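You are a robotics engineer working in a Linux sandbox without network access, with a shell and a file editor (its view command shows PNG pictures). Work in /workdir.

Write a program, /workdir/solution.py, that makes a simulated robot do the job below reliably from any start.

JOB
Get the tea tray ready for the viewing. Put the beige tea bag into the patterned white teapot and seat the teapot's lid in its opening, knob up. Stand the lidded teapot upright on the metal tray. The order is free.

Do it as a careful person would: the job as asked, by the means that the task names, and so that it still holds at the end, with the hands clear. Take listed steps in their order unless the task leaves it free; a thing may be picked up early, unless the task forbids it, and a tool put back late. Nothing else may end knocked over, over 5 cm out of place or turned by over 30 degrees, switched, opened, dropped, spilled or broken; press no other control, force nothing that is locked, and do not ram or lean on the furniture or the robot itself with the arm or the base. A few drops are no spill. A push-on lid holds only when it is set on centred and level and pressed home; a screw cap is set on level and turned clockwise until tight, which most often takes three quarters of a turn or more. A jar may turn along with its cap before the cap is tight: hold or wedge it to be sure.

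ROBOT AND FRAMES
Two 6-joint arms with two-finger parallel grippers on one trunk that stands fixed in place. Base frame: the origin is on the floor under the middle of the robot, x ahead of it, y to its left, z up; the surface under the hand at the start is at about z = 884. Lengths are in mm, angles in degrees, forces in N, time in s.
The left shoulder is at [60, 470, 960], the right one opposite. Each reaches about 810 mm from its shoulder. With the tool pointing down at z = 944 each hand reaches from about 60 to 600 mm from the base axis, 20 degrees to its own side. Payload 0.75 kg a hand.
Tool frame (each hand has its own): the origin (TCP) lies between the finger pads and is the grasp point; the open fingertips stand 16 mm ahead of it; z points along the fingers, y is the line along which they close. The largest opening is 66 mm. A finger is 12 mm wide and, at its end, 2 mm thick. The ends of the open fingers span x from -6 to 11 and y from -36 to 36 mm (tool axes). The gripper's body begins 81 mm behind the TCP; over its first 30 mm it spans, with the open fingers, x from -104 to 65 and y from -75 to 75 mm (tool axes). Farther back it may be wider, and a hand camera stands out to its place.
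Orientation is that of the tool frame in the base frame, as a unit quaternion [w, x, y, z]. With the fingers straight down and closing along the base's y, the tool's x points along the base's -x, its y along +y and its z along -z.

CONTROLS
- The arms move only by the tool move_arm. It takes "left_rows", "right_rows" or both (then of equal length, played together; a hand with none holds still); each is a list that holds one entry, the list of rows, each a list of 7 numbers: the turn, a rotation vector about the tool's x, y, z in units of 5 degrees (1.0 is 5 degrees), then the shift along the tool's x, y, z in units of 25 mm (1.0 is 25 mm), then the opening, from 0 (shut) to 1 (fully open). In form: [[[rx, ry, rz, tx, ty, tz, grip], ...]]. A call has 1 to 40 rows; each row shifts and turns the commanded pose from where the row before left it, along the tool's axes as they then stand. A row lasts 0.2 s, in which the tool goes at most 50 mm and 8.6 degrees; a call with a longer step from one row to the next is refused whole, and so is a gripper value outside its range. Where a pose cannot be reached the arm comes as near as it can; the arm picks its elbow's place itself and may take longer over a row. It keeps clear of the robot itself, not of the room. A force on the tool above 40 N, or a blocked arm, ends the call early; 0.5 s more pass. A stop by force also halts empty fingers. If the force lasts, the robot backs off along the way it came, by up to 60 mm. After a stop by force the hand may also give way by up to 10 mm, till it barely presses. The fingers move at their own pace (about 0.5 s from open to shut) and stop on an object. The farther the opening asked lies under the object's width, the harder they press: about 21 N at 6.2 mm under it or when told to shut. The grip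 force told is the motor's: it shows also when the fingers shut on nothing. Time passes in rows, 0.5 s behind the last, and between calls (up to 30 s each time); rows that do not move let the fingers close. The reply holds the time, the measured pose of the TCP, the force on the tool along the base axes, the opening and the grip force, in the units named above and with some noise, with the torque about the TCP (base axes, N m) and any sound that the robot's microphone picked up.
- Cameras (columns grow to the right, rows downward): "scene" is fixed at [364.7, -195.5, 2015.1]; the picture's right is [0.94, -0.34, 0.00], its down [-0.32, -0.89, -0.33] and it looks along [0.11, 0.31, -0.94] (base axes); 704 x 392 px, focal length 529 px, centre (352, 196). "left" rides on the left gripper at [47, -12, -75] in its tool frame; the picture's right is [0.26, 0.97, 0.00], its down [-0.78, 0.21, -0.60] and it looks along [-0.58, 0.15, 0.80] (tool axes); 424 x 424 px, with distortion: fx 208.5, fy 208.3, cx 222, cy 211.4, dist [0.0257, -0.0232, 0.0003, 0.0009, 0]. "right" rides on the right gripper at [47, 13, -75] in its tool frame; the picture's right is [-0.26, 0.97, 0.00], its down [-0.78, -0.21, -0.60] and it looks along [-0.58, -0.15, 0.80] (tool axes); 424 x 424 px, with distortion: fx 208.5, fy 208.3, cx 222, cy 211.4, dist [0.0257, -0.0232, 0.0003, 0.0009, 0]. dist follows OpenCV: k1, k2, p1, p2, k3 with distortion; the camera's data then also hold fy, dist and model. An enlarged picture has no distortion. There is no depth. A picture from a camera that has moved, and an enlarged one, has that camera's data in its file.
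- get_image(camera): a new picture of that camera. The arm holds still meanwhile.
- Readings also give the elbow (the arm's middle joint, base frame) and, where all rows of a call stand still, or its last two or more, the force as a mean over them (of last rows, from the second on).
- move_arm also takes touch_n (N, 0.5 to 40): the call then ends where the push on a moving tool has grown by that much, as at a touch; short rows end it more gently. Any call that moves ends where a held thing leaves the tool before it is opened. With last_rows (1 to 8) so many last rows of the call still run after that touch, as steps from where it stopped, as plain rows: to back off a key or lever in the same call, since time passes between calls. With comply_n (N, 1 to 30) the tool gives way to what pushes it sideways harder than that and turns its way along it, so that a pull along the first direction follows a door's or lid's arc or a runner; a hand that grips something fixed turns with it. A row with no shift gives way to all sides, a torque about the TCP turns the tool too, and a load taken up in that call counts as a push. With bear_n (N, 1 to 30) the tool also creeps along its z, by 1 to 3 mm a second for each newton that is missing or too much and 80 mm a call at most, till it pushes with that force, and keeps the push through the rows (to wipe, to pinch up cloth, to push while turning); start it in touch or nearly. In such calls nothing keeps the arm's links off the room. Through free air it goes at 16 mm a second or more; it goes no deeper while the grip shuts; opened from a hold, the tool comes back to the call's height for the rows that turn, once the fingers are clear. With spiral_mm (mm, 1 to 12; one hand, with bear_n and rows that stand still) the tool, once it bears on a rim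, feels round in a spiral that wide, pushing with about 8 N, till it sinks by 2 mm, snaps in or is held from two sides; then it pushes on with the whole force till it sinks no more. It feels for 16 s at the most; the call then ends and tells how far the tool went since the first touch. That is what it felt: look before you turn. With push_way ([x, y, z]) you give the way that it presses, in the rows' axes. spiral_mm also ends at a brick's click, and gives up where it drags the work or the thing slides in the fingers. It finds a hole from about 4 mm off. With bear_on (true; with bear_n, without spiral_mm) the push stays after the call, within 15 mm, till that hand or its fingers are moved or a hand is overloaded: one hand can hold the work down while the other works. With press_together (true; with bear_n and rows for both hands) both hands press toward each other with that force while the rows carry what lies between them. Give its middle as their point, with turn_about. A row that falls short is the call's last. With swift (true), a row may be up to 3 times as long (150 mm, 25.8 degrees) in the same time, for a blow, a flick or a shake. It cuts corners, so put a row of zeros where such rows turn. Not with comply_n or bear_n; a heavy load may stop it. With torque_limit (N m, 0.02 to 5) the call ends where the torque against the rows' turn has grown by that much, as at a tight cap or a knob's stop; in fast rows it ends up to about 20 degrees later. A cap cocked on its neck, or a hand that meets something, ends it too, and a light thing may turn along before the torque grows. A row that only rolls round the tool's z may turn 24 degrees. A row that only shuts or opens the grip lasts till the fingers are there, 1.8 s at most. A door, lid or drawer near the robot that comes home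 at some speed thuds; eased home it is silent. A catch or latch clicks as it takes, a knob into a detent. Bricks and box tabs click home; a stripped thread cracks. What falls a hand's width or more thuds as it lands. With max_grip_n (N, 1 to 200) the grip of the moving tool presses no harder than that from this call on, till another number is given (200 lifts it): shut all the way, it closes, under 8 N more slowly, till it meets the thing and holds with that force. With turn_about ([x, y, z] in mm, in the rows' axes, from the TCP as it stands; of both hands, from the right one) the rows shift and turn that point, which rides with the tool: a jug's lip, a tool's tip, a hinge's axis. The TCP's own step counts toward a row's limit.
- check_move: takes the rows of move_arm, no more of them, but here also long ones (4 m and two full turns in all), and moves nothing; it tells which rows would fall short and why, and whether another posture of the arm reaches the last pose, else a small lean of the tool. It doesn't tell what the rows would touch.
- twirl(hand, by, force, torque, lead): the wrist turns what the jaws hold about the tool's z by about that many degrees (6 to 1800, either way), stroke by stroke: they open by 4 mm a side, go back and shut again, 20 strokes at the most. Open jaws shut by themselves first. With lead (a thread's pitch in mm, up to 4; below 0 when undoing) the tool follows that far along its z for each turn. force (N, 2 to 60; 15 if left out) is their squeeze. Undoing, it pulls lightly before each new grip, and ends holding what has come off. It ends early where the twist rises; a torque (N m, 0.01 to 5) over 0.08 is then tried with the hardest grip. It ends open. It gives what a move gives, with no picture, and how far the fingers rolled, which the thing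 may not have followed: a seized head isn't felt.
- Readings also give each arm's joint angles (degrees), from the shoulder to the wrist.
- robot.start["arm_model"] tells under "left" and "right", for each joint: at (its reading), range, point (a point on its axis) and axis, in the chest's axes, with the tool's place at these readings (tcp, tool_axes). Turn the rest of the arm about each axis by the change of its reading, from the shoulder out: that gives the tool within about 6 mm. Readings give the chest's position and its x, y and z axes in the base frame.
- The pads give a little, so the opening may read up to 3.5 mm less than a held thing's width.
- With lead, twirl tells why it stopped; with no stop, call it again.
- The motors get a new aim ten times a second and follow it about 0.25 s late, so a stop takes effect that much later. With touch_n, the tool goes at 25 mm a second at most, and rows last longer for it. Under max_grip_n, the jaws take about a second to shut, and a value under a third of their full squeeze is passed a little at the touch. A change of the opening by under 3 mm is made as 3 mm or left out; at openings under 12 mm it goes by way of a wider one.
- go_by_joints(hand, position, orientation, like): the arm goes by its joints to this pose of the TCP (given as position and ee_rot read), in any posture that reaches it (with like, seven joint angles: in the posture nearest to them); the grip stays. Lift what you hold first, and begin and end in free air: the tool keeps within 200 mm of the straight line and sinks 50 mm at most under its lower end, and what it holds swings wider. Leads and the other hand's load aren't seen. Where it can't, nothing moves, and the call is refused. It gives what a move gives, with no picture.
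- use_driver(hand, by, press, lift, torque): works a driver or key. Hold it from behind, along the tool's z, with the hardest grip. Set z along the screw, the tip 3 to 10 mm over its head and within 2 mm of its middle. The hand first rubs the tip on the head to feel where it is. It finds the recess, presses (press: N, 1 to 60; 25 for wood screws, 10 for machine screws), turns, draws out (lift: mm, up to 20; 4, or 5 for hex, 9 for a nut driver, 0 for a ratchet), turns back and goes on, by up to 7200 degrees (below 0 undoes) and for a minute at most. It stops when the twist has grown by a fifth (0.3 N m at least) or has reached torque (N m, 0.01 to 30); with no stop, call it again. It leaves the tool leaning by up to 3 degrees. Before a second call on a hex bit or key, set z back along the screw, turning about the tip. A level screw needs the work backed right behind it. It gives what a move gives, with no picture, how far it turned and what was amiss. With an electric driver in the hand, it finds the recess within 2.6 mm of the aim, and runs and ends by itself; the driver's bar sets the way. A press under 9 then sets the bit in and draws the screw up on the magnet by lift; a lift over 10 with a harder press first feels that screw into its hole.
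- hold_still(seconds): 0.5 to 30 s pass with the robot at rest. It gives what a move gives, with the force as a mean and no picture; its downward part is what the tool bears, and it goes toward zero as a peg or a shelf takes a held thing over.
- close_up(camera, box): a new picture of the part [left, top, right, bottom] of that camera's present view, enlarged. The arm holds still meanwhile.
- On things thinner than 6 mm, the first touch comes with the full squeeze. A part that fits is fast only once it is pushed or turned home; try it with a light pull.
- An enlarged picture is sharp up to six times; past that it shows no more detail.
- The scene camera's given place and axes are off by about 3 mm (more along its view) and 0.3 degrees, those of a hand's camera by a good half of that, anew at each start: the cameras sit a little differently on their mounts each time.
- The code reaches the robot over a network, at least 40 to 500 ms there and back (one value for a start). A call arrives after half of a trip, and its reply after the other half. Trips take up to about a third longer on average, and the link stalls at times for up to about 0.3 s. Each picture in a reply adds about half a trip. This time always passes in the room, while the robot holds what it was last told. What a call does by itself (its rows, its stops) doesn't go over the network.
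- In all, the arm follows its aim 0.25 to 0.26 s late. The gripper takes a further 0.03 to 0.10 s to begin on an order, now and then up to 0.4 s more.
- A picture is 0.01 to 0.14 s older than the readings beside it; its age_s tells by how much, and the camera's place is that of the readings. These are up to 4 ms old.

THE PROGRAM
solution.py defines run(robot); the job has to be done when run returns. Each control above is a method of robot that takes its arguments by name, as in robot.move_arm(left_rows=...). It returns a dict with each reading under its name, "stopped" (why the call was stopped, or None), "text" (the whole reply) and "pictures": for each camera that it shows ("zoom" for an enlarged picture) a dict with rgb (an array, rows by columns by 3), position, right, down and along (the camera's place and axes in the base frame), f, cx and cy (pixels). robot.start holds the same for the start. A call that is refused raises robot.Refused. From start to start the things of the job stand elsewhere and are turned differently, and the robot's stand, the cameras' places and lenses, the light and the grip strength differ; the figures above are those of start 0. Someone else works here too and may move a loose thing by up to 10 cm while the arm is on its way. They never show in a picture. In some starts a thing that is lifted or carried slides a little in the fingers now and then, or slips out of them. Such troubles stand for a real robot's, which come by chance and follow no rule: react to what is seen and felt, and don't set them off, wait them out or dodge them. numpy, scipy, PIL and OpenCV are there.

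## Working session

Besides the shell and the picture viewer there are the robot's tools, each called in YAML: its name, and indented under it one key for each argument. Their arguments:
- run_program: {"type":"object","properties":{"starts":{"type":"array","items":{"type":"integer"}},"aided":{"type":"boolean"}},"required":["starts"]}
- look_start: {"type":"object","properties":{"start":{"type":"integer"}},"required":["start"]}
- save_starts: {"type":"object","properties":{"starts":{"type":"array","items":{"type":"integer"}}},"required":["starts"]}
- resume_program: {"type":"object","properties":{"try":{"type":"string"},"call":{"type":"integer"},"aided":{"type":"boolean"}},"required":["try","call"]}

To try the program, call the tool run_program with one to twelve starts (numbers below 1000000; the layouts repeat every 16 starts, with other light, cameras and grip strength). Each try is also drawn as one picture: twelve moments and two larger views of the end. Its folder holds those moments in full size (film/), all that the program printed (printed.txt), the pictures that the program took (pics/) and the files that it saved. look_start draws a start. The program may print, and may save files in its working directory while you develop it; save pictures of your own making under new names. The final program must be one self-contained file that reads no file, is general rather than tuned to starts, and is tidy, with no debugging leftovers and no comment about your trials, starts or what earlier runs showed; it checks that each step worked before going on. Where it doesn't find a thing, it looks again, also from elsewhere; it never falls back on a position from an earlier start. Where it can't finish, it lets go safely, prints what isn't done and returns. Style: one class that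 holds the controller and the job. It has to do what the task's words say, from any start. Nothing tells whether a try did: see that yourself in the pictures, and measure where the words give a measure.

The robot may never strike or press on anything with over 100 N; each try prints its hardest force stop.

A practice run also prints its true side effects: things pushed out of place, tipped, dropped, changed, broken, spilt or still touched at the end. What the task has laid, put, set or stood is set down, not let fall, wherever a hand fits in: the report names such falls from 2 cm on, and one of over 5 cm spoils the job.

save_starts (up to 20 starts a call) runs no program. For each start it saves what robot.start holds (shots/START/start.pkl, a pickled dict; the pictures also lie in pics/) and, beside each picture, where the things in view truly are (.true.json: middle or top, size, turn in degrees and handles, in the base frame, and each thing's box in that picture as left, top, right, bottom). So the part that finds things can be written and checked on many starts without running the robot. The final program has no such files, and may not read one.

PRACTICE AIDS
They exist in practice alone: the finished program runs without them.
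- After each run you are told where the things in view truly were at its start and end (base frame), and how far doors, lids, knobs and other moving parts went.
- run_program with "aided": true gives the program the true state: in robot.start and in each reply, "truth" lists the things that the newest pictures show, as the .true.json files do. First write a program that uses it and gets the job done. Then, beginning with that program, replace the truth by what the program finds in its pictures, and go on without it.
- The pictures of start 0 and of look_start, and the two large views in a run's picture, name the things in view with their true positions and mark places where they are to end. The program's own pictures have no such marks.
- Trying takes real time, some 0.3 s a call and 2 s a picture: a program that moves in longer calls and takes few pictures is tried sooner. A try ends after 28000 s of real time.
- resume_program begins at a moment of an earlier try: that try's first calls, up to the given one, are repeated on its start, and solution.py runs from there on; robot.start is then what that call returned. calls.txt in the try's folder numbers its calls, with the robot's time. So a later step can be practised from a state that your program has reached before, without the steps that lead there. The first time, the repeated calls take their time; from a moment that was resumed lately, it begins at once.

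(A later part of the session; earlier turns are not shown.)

```bash
cd /workdir; cat job.py
```

```text
    # ---- choosing poses

    def obstacles(self, *names):
        """The cups and the named things as upright columns of (place, radius, top)."""
        columns = list(self.tray.columns)
        if "pot" in names:
            columns += [(self.pot.at + along * self.way(self.pot.yaw), radius, self.pot.at[2] + top)
                        for along, radius, top in POT_COLUMNS + ((0, 25, 121),) * self.pot.lidded]
        if "lid" in names and self.lid and not self.pot.lidded:
            columns.append((self.lid.at, 35, self.lid.at[2] + 32))
        return columns

    @staticmethod
    def squeeze(room):
        """The cost of having only so much room."""
        return np.where(room > 3, 0.2 * np.maximum(30 - room, 0) ** 2 + 10 * np.maximum(9 - room, 0) ** 2, NEVER)

    def strain(self, hand, p, R):
        """The cost of poses near the joints' limits; a nearly straight elbow turns friction into false force."""
        error = self.belief[self.slot[hand]]
        q = self.inverse(hand, p - error[8:11], R) - error[:6]
        leeway = self.leeway(q)
        cost = 3 * np.maximum(12 - leeway, 0) + 0.15 * np.maximum(58 - q[..., 2], 0) ** 2
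        return np.where((leeway > 3) & (q[..., 2] > 36), cost, NEVER)

    def crowding(self, p, R, width, columns):
        """The cost of the hand coming near the columns, or its body near the counter."""
        fingers = [[3 + x * (5 + 0.33 * back), y * (width / 2 + 3 + 0.42 * back), 16 - back]
                   for back in (0, 22, 44, 66, 88) for x in (-1, 1) for y in (-1, 1)]
        points = p[..., None, :] + np.vstack([HAND_BODY, fingers]) @ R.swapaxes(-1, -2)
        room = points[..., :len(HAND_BODY), 2].min(axis=-1) - COUNTER_Z
        for at, radius, top in columns:
            gap = np.maximum(np.linalg.norm((points - at)[..., :2], axis=-1) - radius, points[..., 2] - top)
            room = np.minimum(room, gap.min(axis=-1))
        return 0.5 * np.maximum(25 - room, 0) ** 2

    def stances(self, hand, tips, backs, columns, width=40, most=45, roll=0, ahead=0.0):
        """Attitudes by heading and lean, and the cost of each for fingertips that stand so far back from the tips."""
        aside, lean = np.arange(-90, 91, 7.5)[:, None], np.arange(0, most + 1, 3)
        R = self.attitude(self.heading(tips[0] - self.shoulder(hand)) + aside, lean, roll)
        cost = lean + 0.4 * np.abs(aside)
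        for p in (tip - R @ (FINGERTIP + [-ahead, 0, back]) for tip in tips for back in backs):
            cost = cost + 4 * self.strain(hand, p, R) + self.crowding(p, R, width, columns)
        return cost, R

    def cheapest(self, cost, choices, what):
        self.require(cost.min() < NEVER, f"{what} is out of reach")
        return choices[np.unravel_index(cost.argmin(), cost.shape)]

    # ---- getting about

    def overhead(self, hand, p, R):
        """The pose raised to the height for free travel, and drawn in if that is out of reach."""
        p = np.r_[p[:2], max(p[2], CLEAR_Z)]
        inward = self.way(self.heading(self.shoulder(hand) - p))
        for _ in range(20):
            if self.joints_for(hand, p, R)[2] > 45:
                break
            p = p + 10 * inward
        return p

    def rise(self, hand):
        p, R = self.true_pose(hand)
        if p[2] < CLEAR_Z - 25:
            self.line(hand, self.overhead(hand, p, R), R, 30)

    def travel(self, hand, p, R):
        """Goes over everything to a pose in free air."""
        self.rise(hand)
        top = self.overhead(hand, p, R)
        self.swing(hand, top, R)
        if np.linalg.norm(top - p) > 1:
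            self.line(hand, p, R, 25)

    def back_off(self, hand, distance, step=15.0):
        p, R = self.true_pose(hand)
        self.line(hand, p - distance * R[:, 2], R, step)

    def park(self, *hands):
        for hand in hands:
            heading = 60 if hand == "left" else 0
            place = self.shoulder(hand) + 240 * self.way(heading) + 210 * UP
            if np.linalg.norm(self.true_pose(hand)[0] - place) > 60:
                self.travel(hand, place, self.attitude(heading))

    def look_at(self, hand, point, back, roll=0, ahead=0.0):
        """Points the fingertips at a point from so far back, or the camera from farther off if need be."""
        for ahead, back in [ahead, back] + np.arange(0, 130, 12)[:, None] * [2, 1]:
            cost, R = self.stances(hand, [point], [back], self.obstacles("pot", "lid"), 66, 42, roll, ahead)
            if cost.min() < 90:
                break
        R = self.cheapest(cost, R, "a place to look from")
        self.travel(hand, point - R @ (FINGERTIP + [-ahead, 0, back]), R)

    # ---- finding things

    def lookouts(self, by_hand):
        """Ever more thorough looks: each is a camera, with the middle and the reach of what it is to search."""
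        yield "scene", WORK_MIDDLE, 540
        for x, y in ((-110, 270), (-110, -270), (-110, 0), (170, 200), (170, -200)):
            yield "scene", WORK_MIDDLE + [x, y, 0], 250
        for hand, heading in (("left", 0), ("left", -30), ("left", -60), ("right", 60), ("right", 30)) * by_hand:
            self.park(*(other for other in SIDES if other != hand))
            below = np.r_[(self.shoulder(hand) + 320 * self.way(heading))[:2], COUNTER_Z]
            self.travel(hand, below + 245 * UP, self.attitude(heading))
            yield hand, below, 260

    def find(self, last, seek, measure, size, by_hand=True):
        """Looks for a thing where it last was, then everywhere; each likely place gets an enlarged picture."""
        found = last and measure(self.view("scene", last.at, size), last.at)
        for camera, middle, reach in () if found else self.lookouts(by_hand):
            places = [at for _, at in seek(self.view(camera, middle, reach), middle, reach)
                      if all(np.linalg.norm(at - wrong) > 30 for wrong in self.mistaken)]
            for at in places[:4]:
                found = measure(self.view(camera, at, size), at)
                if found:
                    found.by_hand = camera in SIDES
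                    self.park(*SIDES)
                    return found
        if not found:
            self.mistaken = []
        return found

    def require_there(self, there, name, place=None):
        """Counts a hand's close look that does not bear out a find, and notes the place to pass it over next time."""
        if not there:
            self.misses += 1
            self.mistaken += [] if place is None else [place]
        self.require(there, f"{name} is not where it was seen")

    def survey(self):
        self.park(*SIDES)
        tray = self.find(self.tray, self.seek_tray, self.measure_tray, 250)
        self.require(tray, "the tray is not to be seen")
        self.tray = tray
        pot = self.find(self.pot, self.seek_pot, self.measure_pot, 200)
        self.require(pot, "the teapot is not to be seen")
        self.pot = pot
        self.learn_from_scene("pot", pot.at, 30 if getattr(pot, "by_hand", False) else 2.5 if pot.lidded else 1.2)
        self.lid_seated = self.lid_seated and pot.shut
        self.ground += [pot.at, tray.at]

    def see_pot(self, hand, *reaches):
        """Looks for the pot from where the hand is, and takes in what that tells of pot and arm; None if not seen."""
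        view = self.close_up(hand)
        if self.opening[hand] == 1 and not self.mount[hand].shift.any():
            self.find_mount(view)
        shape, least = (LIDDED_POT, 0.3) if self.pot.lidded else (OPEN_POT, 0.42 if self.load else 0.7)
        for tries, reach in enumerate(reaches):
            fit = self.pinpoint(view, shape, self.pot.at, reach)
            if fit.share > 0.48 and fit.score > least + 0.1 * tries and not self.at_a_cup(fit.at):
                spread = [2, 2, 2, 3, 3] if self.pot.lidded else np.array([0.7, 0.7, 0.9, 0.7, 0.7]) / fit.share
                at = self.learn_from_hand(view, "pot", fit, self.floor_under(self.pot.at), spread)
                if at is not None:
                    self.pot.at = at
                    return view
        return None

    def calibrate(self, hand):
        """Learns how the arm and its camera truly stand from looks at the pot, which has to stay put meanwhile."""
        before, at, seen = (self.belief, self.doubt), self.pot.at, 0
        try:
            for back, roll in ((95, 0), (60, 45), (50, -30), (85, -15), (75, 20)):
                if seen < 3:
                    self.look_at(hand, self.pot.at + POT_HEIGHT * UP, back, roll)
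                    seen += bool(self.see_pot(hand, 45))
            self.survey()
            self.require(np.linalg.norm(self.pot.at - at) < 8, "the teapot was moved")
            self.require(seen, f"the {hand} hand does not see the teapot")
        except RuntimeError:
            self.belief, self.doubt = before
            raise
        self.calibrated.add(hand)

    def choose_hand(self, taking, placing):
        """The hand that best takes a thing and places it; failing that, one that can pass it on over the counter."""
        direct = min(SIDES, key=lambda hand: np.min(taking[hand] + placing[hand]))
        hand = direct if np.min(taking[direct] + placing[direct]) < 900 else min(SIDES, key=lambda hand: np.min(taking[hand]))
        if hand not in self.calibrated:
            self.calibrate(hand)
        return hand

    # ---- the tea bag

    def bag_stances(self, hand):
        cost, R = self.stances(hand, [self.bag.at + 3 * UP], (0, 70), self.obstacles("pot", "lid"), 56, 27)
        askew = (self.heading(R[..., 1]) - self.bag.yaw + 45) % 90 - 45
        return cost + 0.06 * askew**2, R

    def mouth_stances(self, hand):
        return self.stances(hand, [self.pot.at + POT_HEIGHT * UP], (-25, 30, 100), self.obstacles(), most=36)

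    def holds_bag(self, hand):
        view = self.close_up(hand)
        p, R = view.pose
        ground = np.median(self.yellowness(view.rgb[view.grey > np.percentile(view.grey, 70)]))
        return np.percentile(self.yellow_at(view, p + R @ FINGERTIP, 16), 97) > ground + 0.11

    def bag_shows_inside(self):
        hand = min(self.calibrated, key=lambda hand: self.mouth_stances(hand)[0].min())
        self.park(*(other for other in SIDES if other != hand))
        for back, ahead in ((50, -12), (50, -42), (75, -25)):
            self.look_at(hand, self.pot.at + POT_HEIGHT * UP, back, ahead=ahead)
            view = self.see_pot(hand, 21, 110)
            if view:
                plain, yellowest = np.percentile(self.yellow_at(view, self.pot.at + POT_HEIGHT * UP, 25), [15, 98])
                if yellowest > plain + 0.13:
                    return True
        return False

    def pick_up_bag(self, hand):
        for back, move in ((85, self.travel), (45, self.line)):
            R = self.cheapest(*self.bag_stances(hand), "the tea bag")
            move(hand, self.bag.at - back * R[:, 2], R)
            view = self.close_up(hand)
            seen = [self.measure_bag(view, at) for _, at in self.seek_bag(view, self.bag.at, 15)[:2]]
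            self.require_there(any(seen), "the tea bag", self.bag.at)
            self.bag = next(filter(None, seen))
        R = self.cheapest(*self.bag_stances(hand), "the tea bag")
        self.grip(hand, 56)
        p = self.bag.at - R @ FINGERTIP
        self.settle(hand, p + 28 * UP, R, 2.5, 15)
        self.line(hand, p + 12 * UP, R, 6)
        self.require(self.touch_down(hand, p[2]), "the fingers do not meet the counter")
        self.grip(hand, 0)
        self.load = SimpleNamespace(name="bag", hand=hand, base=FINGERTIP, level=self.attitude(0, 30))
        self.back_off(hand, 45)
        self.require(self.holds_bag(hand), "the tea bag is not in the fingers")

    def put_bag_in(self):
        bag = self.find(self.bag, self.seek_bag, self.measure_bag, 70, not self.bag_let_in)
        if not bag and self.bag_let_in:
            self.bag_in = True
            return
        self.require(bag, "the tea bag is not to be seen")
        self.bag, self.bag_let_in = bag, False
        self.ground.append(bag.at)
        hand = self.choose_hand(*({hand: stances(hand)[0].min() for hand in SIDES}
                                  for stances in (self.bag_stances, self.mouth_stances)))
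        self.pick_up_bag(hand)
        for _ in range(4):
            R, at = self.cheapest(*self.mouth_stances(hand), "the teapot"), self.pot.at
            self.travel(hand, at + POT_HEIGHT * UP - 105 * R[:, 2], R)
            self.require_there(self.see_pot(hand, 21, 110), "the teapot")
            if np.linalg.norm(self.pot.at - at) < 25:
                self.line(hand, self.pot.at + POT_HEIGHT * UP - 55 * R[:, 2], R)
                self.require_there(self.see_pot(hand, 21, 110), "the teapot")
                if np.linalg.norm(self.pot.at - at) < 25:
                    break
        self.require(self.holds_bag(hand), "the tea bag has slipped out")
        mouth, deep = self.pot.at + POT_HEIGHT * UP - R @ FINGERTIP, 30 * R[2, 2] ** 2
        self.settle(hand, mouth - 16 * R[:, 2], R, 1.5, 15)
        for depth, width in ((deep, 22), (deep / 2, 36)):
            self.line(hand, mouth + depth * R[:, 2], R, 8)
            self.grip(hand, width)
        self.load, self.bag_let_in = None, True
        self.back_off(hand, 65)
        self.rise(hand)
        self.grip(hand, 66)
        self.bag_in = self.bag_shows_inside()

    # ---- the lid

    def knob_stances(self, hand):
        columns = self.obstacles() if self.pot.lidded else self.obstacles("pot")
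        return self.stances(hand, [self.lid.at + (KNOB_HEIGHT - 6) * UP], (0, 75), columns, 36)

    def seat_stances(self, hand):
        knob = self.pot.at + (LID_SEAT + KNOB_HEIGHT - 6) * UP
        return self.stances(hand, [knob, knob + 45 * UP], (0, 40), self.obstacles(), 36)

    def holds_lid(self, hand):
        return 10 < self.reading[hand + "_grip_width"] < 18

    def pick_up_lid(self, hand):
        cost, R = self.knob_stances(hand)
        onward = np.minimum(self.seat_stances(hand)[0].min(axis=0), 900 + 2 * np.abs(3 * np.arange(cost.shape[1]) - 33))
        R, floor = self.cheapest(cost + onward, R, "the lid"), self.lid.at[2]
        for back, move in ((80, self.travel), (40, self.line)):
            move(hand, self.lid.at + KNOB_HEIGHT * UP - back * R[:, 2], R)
            view = self.close_up(hand)
            fit = self.pinpoint(view, LID, self.lid.at, 30 if back == 80 else 10)
            self.require_there(fit.score > (0.15 if self.pot.lidded else 0.27), "the lid", self.lid.at)
            if self.pot.lidded:
                self.lid.at = fit.at + KNOB_HEIGHT * (fit.lean[:, 2] - UP)
            elif fit.share > 0.5 or back == 80:
                at = self.learn_from_hand(view, "lid", fit, floor, np.array([0.6, 0.6, 1, 2, 2]) / fit.share**2)
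                self.require(at is not None, "the lid does not lie as it should")
                self.lid.at = at
        self.grip(hand, 36)
        self.settle(hand, self.lid.at + KNOB_HEIGHT * UP - R @ PAD, R, 0.7, 10)
< truncated lines 293-368 >
...hand) or self.touch_down(hand, seat[2], 8), "the teapot is not under the lid")
        self.grip(hand, 36)
        self.load, self.pot.lidded = None, True
        self.back_off(hand, 45)
        self.grip(hand, 66)
        self.lid_seated = self.lid_sits_level(hand)

    # ---- the pot

    def hold_pose(self, hold, at, yaw):
        R = self.attitude(yaw + hold.side + 180, hold.lean, hold.roll)
        return at + hold.out * self.way(yaw + hold.side) + hold.up * UP - R @ FINGERTIP, R

    def inset(self, at):
        """How far the pot's foot is within the tray's flat."""
        return -self.beyond_tray(at).max(axis=-1) - POT_FOOT

    def room(self, at, yaw):
        """How far the held pot stays from the cups and from the tray when its foot is at these places."""
        cups = rim = np.inf
        for along, across, radius, underside in HELD_COLUMNS:
            column = at + self.about_z(yaw) @ [along, across, underside]
            for centre, size, top in self.tray.columns:
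                gap = np.linalg.norm((column - centre)[..., :2], axis=-1) - radius - size
                cups = np.minimum(cups, np.where(column[..., 2] < top + 20, gap, np.inf))
            if underside < TRAY_RIM + 6:
                rim = np.minimum(rim, np.linalg.norm(np.maximum(self.beyond_tray(column) - 15, 0), axis=-1) - radius)
        return cups, rim

    def taking_cost(self, hand, hold, at, yaw):
        p, R = self.hold_pose(hold, at, yaw)
        back = p - 45 * R[..., 2]
        return 4 * sum(self.strain(hand, q, R) for q in (p, back, back + 50 * UP))

    @staticmethod
    def flood(ends, toll, steps):
        """The least cost from each node of a lattice to an end."""
        cost = np.minimum(ends + toll, NEVER)
        while True:
            better = np.minimum(cost, toll + grey_erosion(cost, structure=-steps, mode="wrap"))
            if np.array_equal(better, cost):
                return cost
            cost = better

    def plan_pot(self):
        """The next move of the pot: onto the tray or, where that is awkward, to a better stand on the counter."""
        x, y, _ = self.pot.at
        low_end, high_end = np.min(self.ground, axis=0), np.max(self.ground, axis=0)
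        xs = x + 15 * np.arange(-int((x - low_end[0]) / 15 + 0.5) - 1, (high_end[0] + 150 - x) / 15)
        ys = y + 15 * np.arange(-int((y - low_end[1] + 220) / 15), (high_end[1] + 220 - y) / 15)
        yaw = self.pot.yaw + 10.0 * np.arange(36)
        at = np.stack(np.meshgrid(xs, ys, [COUNTER_Z], indexing="ij"), axis=-1)
        here = np.abs(xs - x).argmin(), np.abs(ys - y).argmin(), 0
        fence = np.pad(np.zeros((len(xs) - 2, len(ys) - 2, 1)), [(1, 1), (1, 1), (0, 0)], constant_values=NEVER)
        steps = 15 * np.linalg.norm(np.indices((3, 3, 3)) - 1, axis=0)
        passing, standing = (self.room(at + lift * UP, yaw)[0] + 0 * fence for lift in (LOW_LIFT, TRAY_FLOOR))
        plans, onward = [], NEVER
        choices = [(hand, hold, hold.cost + 600 * (hand not in self.calibrated)) for hand in SIDES for hold in HOLDS]
        for hand, hold, extra in (choice for choice in choices if choice[1].braced):
            low, high = (self.strain(hand, *self.hold_pose(hold, at + lift * UP, yaw)) for lift in (LOW_LIFT, HIGH_LIFT))
            over = high + 150 < low + self.squeeze(passing)
            toll = fence + np.where(over, high + 150, low + self.squeeze(passing))
            cost = self.flood(6 * (self.squeeze(standing) + self.squeeze(self.inset(at)) + low), toll, steps)
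            total = cost + self.taking_cost(hand, hold, at, yaw) + extra
            onward = np.minimum(onward, total)
            plans.append((total[here], hand, hold, cost, toll, np.where(over, HIGH_LIFT, LOW_LIFT)))
        if min(plan[0] for plan in plans) > 2500:
            clear = np.minimum(standing, self.room(at, yaw)[1] + 10)
            tight = self.squeeze(np.maximum(clear, 9 * (clear >= clear[here] - 2)))
            stands = onward + 6 * self.squeeze(clear) + NEVER * ((at[..., 1] < low_end[1]) | (at[..., 1] > high_end[1]))
            for hand, hold, extra in choices:
                taking = self.taking_cost(hand, hold, self.pot.at, self.pot.yaw)
                if taking < NEVER:
                    lift = 22.0 * hold.braced
                    toll = fence + tight + 20 + self.strain(hand, *self.hold_pose(hold, at + lift * UP, yaw))
                    cost = self.flood(stands, toll, steps)
                    plans.append((cost[here] + taking + extra + 700, hand, hold, cost, toll, np.full(cost.shape, lift)))
        total, hand, hold, cost, toll, lifts = min(plans, key=lambda plan: plan[0])
        self.require(total < NEVER, "there is no way to bring the teapot onto the tray")
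        nodes, moves = [np.array(here)], np.indices((3, 3, 3)).reshape(3, -1).T - 1
        while True:
            around = nodes[-1] + moves
            index = around[:, 0], around[:, 1], around[:, 2] % 36
            rest = np.where(steps.ravel() > 0, cost[index] + steps.ravel(), np.inf)
            if rest.min() + toll[index][13] > cost[index][13] + 1e-6:
                break
            nodes.append(around[rest.argmin()])
        i, j, k = np.array(nodes).T
        way = np.c_[xs[i], ys[j], COUNTER_Z + maximum_filter1d(lifts[i, j, k % 36], 3), self.pot.yaw + 10.0 * k]
        self.total = total
        return hand, hold, way

    def spout_is_gone(self):
        """Whether the scene camera has a free view of where the spout's mouth should be, and it is not there."""
        spot = self.pot.at - SPOUT_OUT * self.way(self.pot.yaw)
        view = self.view("scene", spot, 100)
        return not self.spout_holes(view, spot, 20) and self.is_white(view, spot + POT_HEIGHT * UP)

    def tray_has_moved(self):
        view = self.view("scene", self.tray.at, 330)
        there = self.match_tray(view, self.tray.at, 10, 5.0, [self.tray.yaw])[0]
        return self.match_tray(view, self.tray.at, 110, 5.0, [self.tray.yaw])[0] > there + 0.08

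    def holds_pot(self, hand):
        return 3 < self.reading[hand + "_grip_width"] < 28

    def fine_grain(self, view):
        view.grey = view.grey - cv2.GaussianBlur(view.grey, (0, 0), 1.5)
        return self.grain(view, 1.0, faint=0.35)

    def pot_pattern(self, hand):
        """The edges that the hand's camera sees on the pot beyond the fingertips."""
        view = self.close_up(hand)
        belly = self.project(view, self.pot.at + self.outline(view, POT_BODY, self.pot.at)[0])
        mask = cv2.fillConvexPoly(np.zeros(view.grey.shape, np.uint8), cv2.convexHull(np.int32(belly)), 1)
        mask[int(self.project(view, view.pose[0] + view.pose[1] @ FINGERTIP)[1]) + 10:] = 0
        grain = self.fine_grain(view)
        return (grain * (mask & (np.linalg.norm(grain, axis=2) > 0.45))[..., None])[15:-15, 15:-15]

    def pot_hangs_level(self):
        """Whether the held pot looks as it did when it was taken, or else has its spout where that belongs."""
        view, pattern = self.close_up(self.load.hand), self.load.pattern
        self.match = cv2.matchTemplate(self.fine_grain(view), pattern, cv2.TM_CCORR).max() / (np.sum(pattern**2) + 1e-6)
        if self.match > 0.55:
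            return True
        spot = view.pose[0] + view.pose[1] @ self.load.spout - POT_HEIGHT * UP
        return bool(self.spout_holes(self.view("scene", spot, 100), spot, 8))

    def take_hold_of_pot(self, hand, hold):
        p, R = self.hold_pose(hold, self.pot.at, self.pot.yaw)
        self.travel(hand, p - 45 * R[:, 2] + 50 * UP, R)
        self.see_pot(hand, 21)
        self.require(not self.spout_is_gone(), "the teapot was moved")
        outward = self.way(self.pot.yaw + hold.side)
        at = self.pot.at - BRACING_PUSH * hold.braced * outward
        p, R = self.hold_pose(hold, at, self.pot.yaw)
        self.line(hand, p - 45 * R[:, 2], R)
        self.grip(hand, 44)
        self.require(not self.spout_is_gone(), "the teapot was moved")
        self.settle(hand, p + 9 * outward, R, 1.5, 10)
        self.line(hand, p, R, 4)
        self.pot.at, width = at, self.grip(hand, 0)
        self.require(self.holds_pot(hand) and (width < 10.5 or not hold.braced), "the handle is not deep in the fingers")

    def start_carrying(self, hand, hold, way):
        """Notes how the pot sits in the hand and rounds off its way of (x, y, z, heading), with the joints for it."""
        way[0, :2] = self.pot.at[:2]
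        way = gaussian_filter1d(np.pad(np.repeat(way, 2, axis=0), [(2, 3), (0, 0)], "edge"), 1.6, axis=0, mode="nearest")
        path = np.array([self.joints_for(hand, *self.hold_pose(hold, node[:3], node[3])) for node in way])
        if hold.braced:
            shoulder = path[path[:, 1].argmin():, 1]
            shoulder[:] = np.minimum(shoulder, np.maximum(np.minimum.accumulate(shoulder[::-1])[::-1], SHOULDER_LIFTS_TO))
        p, R = self.true_pose(hand)
        spout = R.T @ (self.pot.at - SPOUT_OUT * self.way(self.pot.yaw) + POT_HEIGHT * UP - p)
        self.load = SimpleNamespace(name="pot", hand=hand, hold=hold, way=way, path=path, reached=0, spout=spout,
                                    pattern=self.pot_pattern(hand))

    def carry_pot(self, stop):
        """Takes the held pot forth or back along its way, to the node of that number."""
        load = self.load
        self.follow(load.hand, load.path[np.linspace(load.reached, stop, abs(stop - load.reached) + 1).astype(int)[1:]])
        load.reached = stop

    def set_pot_down(self):
        hand, hold, node = self.load.hand, self.load.hold, self.load.way[self.load.reached]
        self.pot.at, self.pot.yaw = np.r_[node[:2], self.floor_under(node)], node[3]
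        if hold.braced:
            p, R = self.hold_pose(hold, self.pot.at, self.pot.yaw)
            self.line(hand, p + 16 * UP, R, 5)
            self.require(self.touch_down(hand, p[2]), "nothing bears the teapot")
        self.grip(hand, 36)
        self.load = None
        self.back_off(hand, 60, 12)
        self.grip(hand, 66)

    def move_pot(self):
        hand, hold, way = self.plan_pot()
        if hand not in self.calibrated:
            self.calibrate(hand)
        self.take_hold_of_pot(hand, hold)
        self.start_carrying(hand, hold, way)
        if hold.braced:
            self.settle(hand, *self.true_pose(hand, self.load.path[0]), 4, 8)
        for stop in np.linspace(0, len(self.load.way) - 1, len(self.load.way) // 6 + 2):
            self.carry_pot(round(stop))
            self.require(self.holds_pot(hand), "the teapot has slipped out")
            self.require(not hold.braced or self.pot_hangs_level(), "the teapot slides in the fingers")
        if self.tray_has_moved():
            self.carry_pot(0)
        self.set_pot_down()

    # ---- the whole job

    def lay_down_load(self):
        """Lays the bag or the lid on a free part of the counter, as near to the other hand as may be."""
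        hand, base = self.load.hand, self.load.base
        low_end, high_end = np.min(self.ground, axis=0), np.max(self.ground, axis=0)
        places = np.stack(np.meshgrid(np.arange(low_end[0], high_end[0], 10), np.arange(low_end[1] - 60, high_end[1], 10),
                                      [COUNTER_Z]), axis=-1).reshape(-1, 3)
        R, other = self.level_at(hand, places), self.shoulder(hand) * [1, -1, 1]
        room = self.beyond_tray(places).max(axis=-1) - 15
        for at, radius, _ in self.obstacles("pot", "lid" if self.load.name == "bag" else None):
            room = np.minimum(room, np.linalg.norm((places - at)[:, :2], axis=-1) - radius)
        cost = (self.squeeze(room - 45) + 4 * self.strain(hand, places - R @ base, R)
                + self.crowding(places - R @ base, R, 56, self.obstacles("pot")) + np.linalg.norm(places - other, axis=-1))
        place, R = (self.cheapest(cost, choices, "a free place") for choices in (places, R))
        self.travel(hand, place + 18 * UP - R @ base, R)
        self.touch_down(hand, (place - R @ base)[2])

    def nearest_stand(self):
        """The number of the nearest node on the held pot's way at which it can stand clear of the cups and the rim."""
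        way, shoulder, reached = self.load.way, self.load.path[:, 1], self.load.reached
        at = np.c_[way[:, :2], np.full(len(way), COUNTER_Z)]
        cups, rim = self.room(at, way[:, 3])
        free = (cups > 3) & ((rim > 10) | (self.inset(at) > 6))
        free[[0, -1]] = True
        too_heavy = (shoulder[reached] > SHOULDER_LIFTS_TO + 2) & (shoulder < shoulder[reached] - 0.5)
        return int(np.argmin(np.abs(np.arange(len(way)) - reached + 0.6) + 12 * too_heavy + NEVER * ~free))

    def let_go(self):
        """Sets down whatever is still held, and clears both hands."""
        load = self.load
        if load and load.name == "pot" and self.holds_pot(load.hand):
            try:
                self.carry_pot(self.nearest_stand())
                self.set_pot_down()
            except RuntimeError:
                self.touch_down(load.hand, COUNTER_Z + load.hold.up + FINGERTIP[2])
        elif load and load.name != "pot":
            self.back_off(load.hand, 30)
            if (self.holds_lid if load.name == "lid" else self.holds_bag)(load.hand):
                self.lay_down_load()
        self.load = None
        for hand in SIDES:
            if self.opening[hand] < 1 or self.true_pose(hand)[0][2] < CLEAR_Z - 60:
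                self.grip(hand, max(36, 66 * self.opening[hand]))
                self.back_off(hand, 50)
                self.grip(hand, 66)
        self.park(*SIDES)

    def steps_left(self):
        on_tray = self.pot and self.inset(self.pot.at) > -4
        return [(step, name) for done, step, name in
                ((self.bag_in, self.put_bag_in, "put the tea bag into the teapot"),
                 (self.lid_seated, self.put_lid_on, "seat the lid on the teapot"),
                 (on_tray, self.move_pot, "stand the teapot on the tray")) if not done]

    def work(self):
        troubles = (RuntimeError, self.robot.Refused)
        for _ in range(16):
            try:
                self.let_go()
                if self.misses >= 4:
                    self.forget_arms()
                self.survey()
                if not self.steps_left():
                    print("Done: the lidded teapot stands on the tray with the tea bag in it.")
                    return
                for hand in SIDES:
                    near = np.linalg.norm(self.pot.at - self.shoulder(hand)) < 760
                    if near and hand not in self.calibrated and not self.pot.lidded:
                        self.calibrate(hand)
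                step, name = self.steps_left()[0]
                print("Next:", name)
                step()
            except troubles as trouble:
                print("Trouble:", trouble)
        try:
            self.let_go()
        except troubles as trouble:
            print("Trouble:", trouble)
        print("Not done:", "; ".join(name for _, name in self.steps_left()) or "the last check")
```

```bash
cd /workdir; sed -n 288,372p job.py; cat dev.py main.py
```

```text
                at = self.learn_from_hand(view, "lid", fit, floor, np.array([0.6, 0.6, 1, 2, 2]) / fit.share**2)
                self.require(at is not None, "the lid does not lie as it should")
                self.lid.at = at
        self.grip(hand, 36)
        self.settle(hand, self.lid.at + KNOB_HEIGHT * UP - R @ PAD, R, 0.7, 10)
        self.grip(hand, 0)
        self.require(self.holds_lid(hand), "the lid's knob is not in the fingers")
        p, R = self.true_pose(hand)
        self.load = SimpleNamespace(name="lid", hand=hand, base=PAD - KNOB_HEIGHT * R[2], level=R)
        self.pot.lidded = False
        self.line(hand, p + 20 * UP, R, 8)

    def see_held_lid(self, view):
        """Finds how the lid now hangs in the fingers."""
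        p, R = view.pose
        lean = R @ self.load.level.T
        knob = p + R @ self.load.base + KNOB_HEIGHT * lean[:, 2]
        leans = [self.turn(swung * R[:, 1]) @ lean for swung in (0, -8, 8, -16, 16)]
        fit = max((self.fit(view, LID, knob - KNOB_HEIGHT * lean[:, 2], lean, 0.2, 0.1, (10, 5, 2, 2)) for lean in leans),
                  key=lambda fit: fit.share)
        if fit.share > 0.33:
            self.load.base = R.T @ (fit.at - p)
            if fit.lean[:, 2] @ lean[:, 2] < math.cos(math.radians(3)):
                self.load.level = fit.lean.T @ R

    def level_at(self, hand, places):
        """The attitudes, facing away from the shoulder, in which the load is level at these places."""
        facing = self.heading(self.load.level[:, 1]) - 90
        return self.about_z(self.heading(places - self.shoulder(hand)) - facing) @ self.load.level

    def pot_shows_under_lid(self, hand):
        view = self.close_up(hand)
        points, outward = self.outline(view, POT_BODY, self.pot.at)
        shifts = self.lattice(4, 1.0).reshape(-1, 3)
        return self.agreement(view, self.grain(view, 1.0), self.pot.at + points, outward, shifts).max() > 0.17

    def lid_sits_level(self, hand):
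        """Whether the lid shows on the pot, and with no gap beside it from either of two places."""
        views = []
        for ahead in (0, -30):
            self.look_at(hand, self.pot.at + (LID_SEAT + KNOB_HEIGHT) * UP, 32, ahead=ahead)
            views.append(self.view(hand, self.pot.at + POT_HEIGHT * UP, 85))
        there = max(self.pinpoint(view, LID, self.pot.at + LID_SEAT * UP, 8).score for view in views) > 0.25
        return there and not any(self.lid_gapes(view, self.pot.at) for view in views)

    def put_lid_on(self):
        if self.pot.lidded:
            self.lid = SimpleNamespace(at=self.pot.at + LID_SEAT * UP)
        else:
            lid = self.find(self.lid, self.seek_lid, self.measure_lid, 70)
            self.require(lid, "the lid is not to be seen")
            self.lid = lid
            self.ground.append(lid.at)
            self.learn_from_scene("lid", lid.at, 30 if getattr(lid, "by_hand", False) else 3)
        hand = self.choose_hand(*({hand: stances(hand)[0].min(axis=0) for hand in SIDES}
                                  for stances in (self.knob_stances, self.seat_stances)))
        self.pick_up_lid(hand)
        p, R = self.true_pose(hand)
        self.line(hand, np.r_[p[:2], self.pot.at[2] + LID_SEAT + 35 - (R @ self.load.base)[2]], R)
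        steady = 0
        for height, aside in ((32, 62), (22, 58), (26, 66), (40, 64), (22, 60), (30, 62)):
            seat, R = self.pot.at + LID_SEAT * UP, self.level_at(hand, self.pot.at)
            beside = seat + R @ ([0, -SIDES[hand] * aside, height / R[2, 2]] - self.load.base)
            self.require(self.strain(hand, beside, R) < NEVER, "the teapot is out of reach")
            self.line(hand, beside, R)
            self.require(self.holds_lid(hand), "the lid has slipped out")
            view = self.see_pot(hand, 21, 110)
            moved = np.linalg.norm(self.pot.at + LID_SEAT * UP - seat)
            if view:
                self.see_held_lid(view)
                steady = steady + 1 if moved < 20 else 0
                if steady >= 2 and moved < 3:
                    break
        self.require_there(steady >= 2, "the teapot")
        R = self.level_at(hand, self.pot.at)
        seat = self.pot.at + LID_SEAT * UP - R @ self.load.base
        self.line(hand, seat + 20 * UP, R)
        self.settle(hand, seat + 12 * UP, R, 0.8, 8)
        for height in (8, 4, 1):
            self.line(hand, seat + height * UP, R, 4)
        self.require(self.pot_shows_under_lid(hand) or self.touch_down(hand, seat[2], 8), "the teapot is not under the lid")
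        self.grip(hand, 36)
        self.load, self.pot.lidded = None, True
        self.back_off(hand, 45)
        self.grip(hand, 66)

import pickle,traceback,time
np.set_printoptions(precision=1,suppress=True,linewidth=200)
import builtins
SAID=[]
def print(*a): SAID.append(' '.join(map(str,a)))
class Dev(TeaTray):
    def __init__(s,robot):
        s.log=[('start',robot.start)]; s.T={}; s.stack=[]; s.notes=[]; s.fits=[]; s.errs=[]
        s.eat(robot.start)
        super().__init__(robot)
    def eat(s,o):
        for t in o.get('truth',[]) or []:
            if t['name']!='teacup': s.T.setdefault(t['name'],{}).update(t)
    def call(s,control,**a):
        o=super().call(control,**a); s.eat(o)
        s.log.append(('pic' if o.get('pictures') else 'move',dict(o,tag='/'.join(s.stack[-2:]),cam=a.get('camera'),args=a,belief=s.belief.copy(),shift={h:m.shift for h,m in s.mount.items()},T=pickle.loads(pickle.dumps(s.T)))))
        if o.get('stopped') and 'STOP' not in ''.join(s.notes[-2:]): s.note('   STOP',o['stopped'][11:75],'q2',[round(s.joints(h)[2]) for h in SIDES])
        return o
    def note(s,*a): s.notes.append(' '.join(str(x) for x in ('#%d'%(len(s.log)-1),)+a).replace('. ',' ').replace('.]',']'))
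    def save(s):
        pickle.dump(s.log,open('log.pkl','wb')); pickle.dump(s.errs,open('errs.pkl','wb')); open('notes.txt','w').write('\n'.join(s.notes)+'\n')
    def require(s,c,t):
        if not c: s.note('!!',t)
        TeaTray.require(c,t)
    def tr(s):
        if 'teapot' not in s.T: return ''
        b,p,l=s.T.get('tea bag',{}),s.T['teapot'],s.T.get('teapot lid',{})
        return 'T bag %s pot %s %s t%s lid %s t%s'%tuple(np.array(x) for x in(b.get('centre'),p['centre'],p['yaw'],p['tilt'],l.get('centre'),l.get('tilt')))
    def pinpoint(s,*a):
        f=super().pinpoint(*a); s.fits.append(f); return f
    def fs(s): f=s.fits[-1]; return '%.2f/%.2f t%.0f'%(f.score,f.share,np.degrees(np.arccos(min(f.lean[2,2],1))))
    def touch_down(s,h,d,*a):
        z=s.true_pose(h)[0][2]; n=len(s.log); r=super().touch_down(h,d,*a)
        s.note('touch',r,'sunk %.1f n %d'%(z-s.true_pose(h)[0][2],len(s.log)-n),'over %.1f'%(s.true_pose(h)[0][2]-d),'fz %.0f'%s.reading[h+'_force'][2],'q2 %.0f'%s.joints(h)[2]); return r
    def line(s,h,p,*a,**k):
        super().line(h,p,*a,**k); s.errs.append(('/'.join(s.stack[-1:]),s.true_pose(h)[0]-p,s.joints(h)[2]))
    def learn(s,*a):
        r=super().learn(*a)
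        if s.surprise>20: s.note('surprise',a[0],round(s.surprise))
        return r
def wrap(name,show):
    base=getattr(Dev,name)
    def f(s,*a,**k):
        s.stack.append(name); at=s.pot.at.copy() if s.pot else None
        try: r=base(s,*a,**k)
        finally: s.stack.pop()
        t=show(s,a,r,at)
        if t is not None: s.note(name,t)
        return r
    setattr(Dev,name,f)
W=lambda s,h:'w%.1f f%.0f q2 %.0f lean %.0f'%(s.reading[h+'_grip_width'],s.reading[h+'_grip_force'],s.joints(h)[2],np.degrees(np.arccos(-s.true_pose(h)[1][2,2])))
def hung(s,a,r,at):
    t=s.T.get('teapot',{}).get('tilt',0)
    return None if r and s.match>.55 and t<6 else '%s match %.2f node %d/%d t%d '%(r,s.match,s.load.reached,len(s.load.way),t)+W(s,s.load.hand)
for n,sh in dict(
  survey=lambda s,a,r,at:'pot %s %.0f lidded %d (%s) tray %s %.0f cols %d inset %.0f %s'%(s.pot.at,s.pot.yaw,s.pot.lidded+s.pot.shut,s.fs(),s.tray.at[:2],s.tray.yaw,len(s.tray.columns),s.inset(s.pot.at),s.tr()),
  find=lambda s,a,r,at:None if a[1].__name__ in('seek_tray','seek_pot') and r and not getattr(r,'by_hand',0) else '%s %s %s'%(a[1].__name__,r and r.at,getattr(r,'by_hand','')),
  measure_lid=lambda s,a,r,at:s.fs(),
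  measure_pot=lambda s,a,r,at:None if r or 'measure_pot' in s.notes[-1:].__repr__() else 'NONE '+(s.fs() if s.fits else ''),
  see_pot=lambda s,a,r,at:'%s %s %s d%s'%(a[0][0],bool(r),s.fs(),s.pot.at-at),
  calibrate=lambda s,a,r,at:'%s %s'%(a[0],s.mount[a[0]].shift),
  pick_up_bag=lambda s,a,r,at:a[0]+' '+W(s,a[0]),
  holds_bag=lambda s,a,r,at:None if r else 'False',
  bag_shows_inside=lambda s,a,r,at:'%s %s'%(r,s.tr()),
  pick_up_lid=lambda s,a,r,at:a[0]+' '+W(s,a[0])+' '+s.fs()+' %s'%s.lid.at,
  see_held_lid=lambda s,a,r,at:'%s'%(s.load.level@(s.load.base-PAD)+28*UP),
  pot_shows_under_lid=lambda s,a,r,at:'%s %s'%(r,W(s,a[0])),
  lid_sits_level=lambda s,a,r,at:'%s %s'%(r,s.fs()),
  plan_pot=lambda s,a,r,at:'%s side %d lean %d cost %d %s -> %s n%d maxlift %.0f'%(r[0],r[1].side,r[1].lean,s.total,r[2][0].round(),r[2][-1].round(),len(r[2]),r[2][:,2].max()-885),
  take_hold_of_pot=lambda s,a,r,at:W(s,a[0]),
  pot_hangs_level=hung, nearest_stand=lambda s,a,r,at:'%d from %d'%(r,s.load.reached),
  set_pot_down=lambda s,a,r,at:None, lay_down_load=lambda s,a,r,at:'done', spout_is_gone=lambda s,a,r,at:r or None, tray_has_moved=lambda s,a,r,at:r or None,
  ).items(): wrap(n,sh)
def run(robot):
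    s=Dev(robot)
    try: s.work()
    except Exception: s.note(traceback.format_exc()); builtins.print('CRASH',traceback.format_exc()[-250:])
    finally: s.notes+=['#0 said '+x for x in SAID if 'stopped' in x]; s.save(); builtins.print(SAID[-1][:8],sum(x.startswith('Trouble') for x in SAID),'troubles')


def run(robot):
    TeaTray(robot).work()
```

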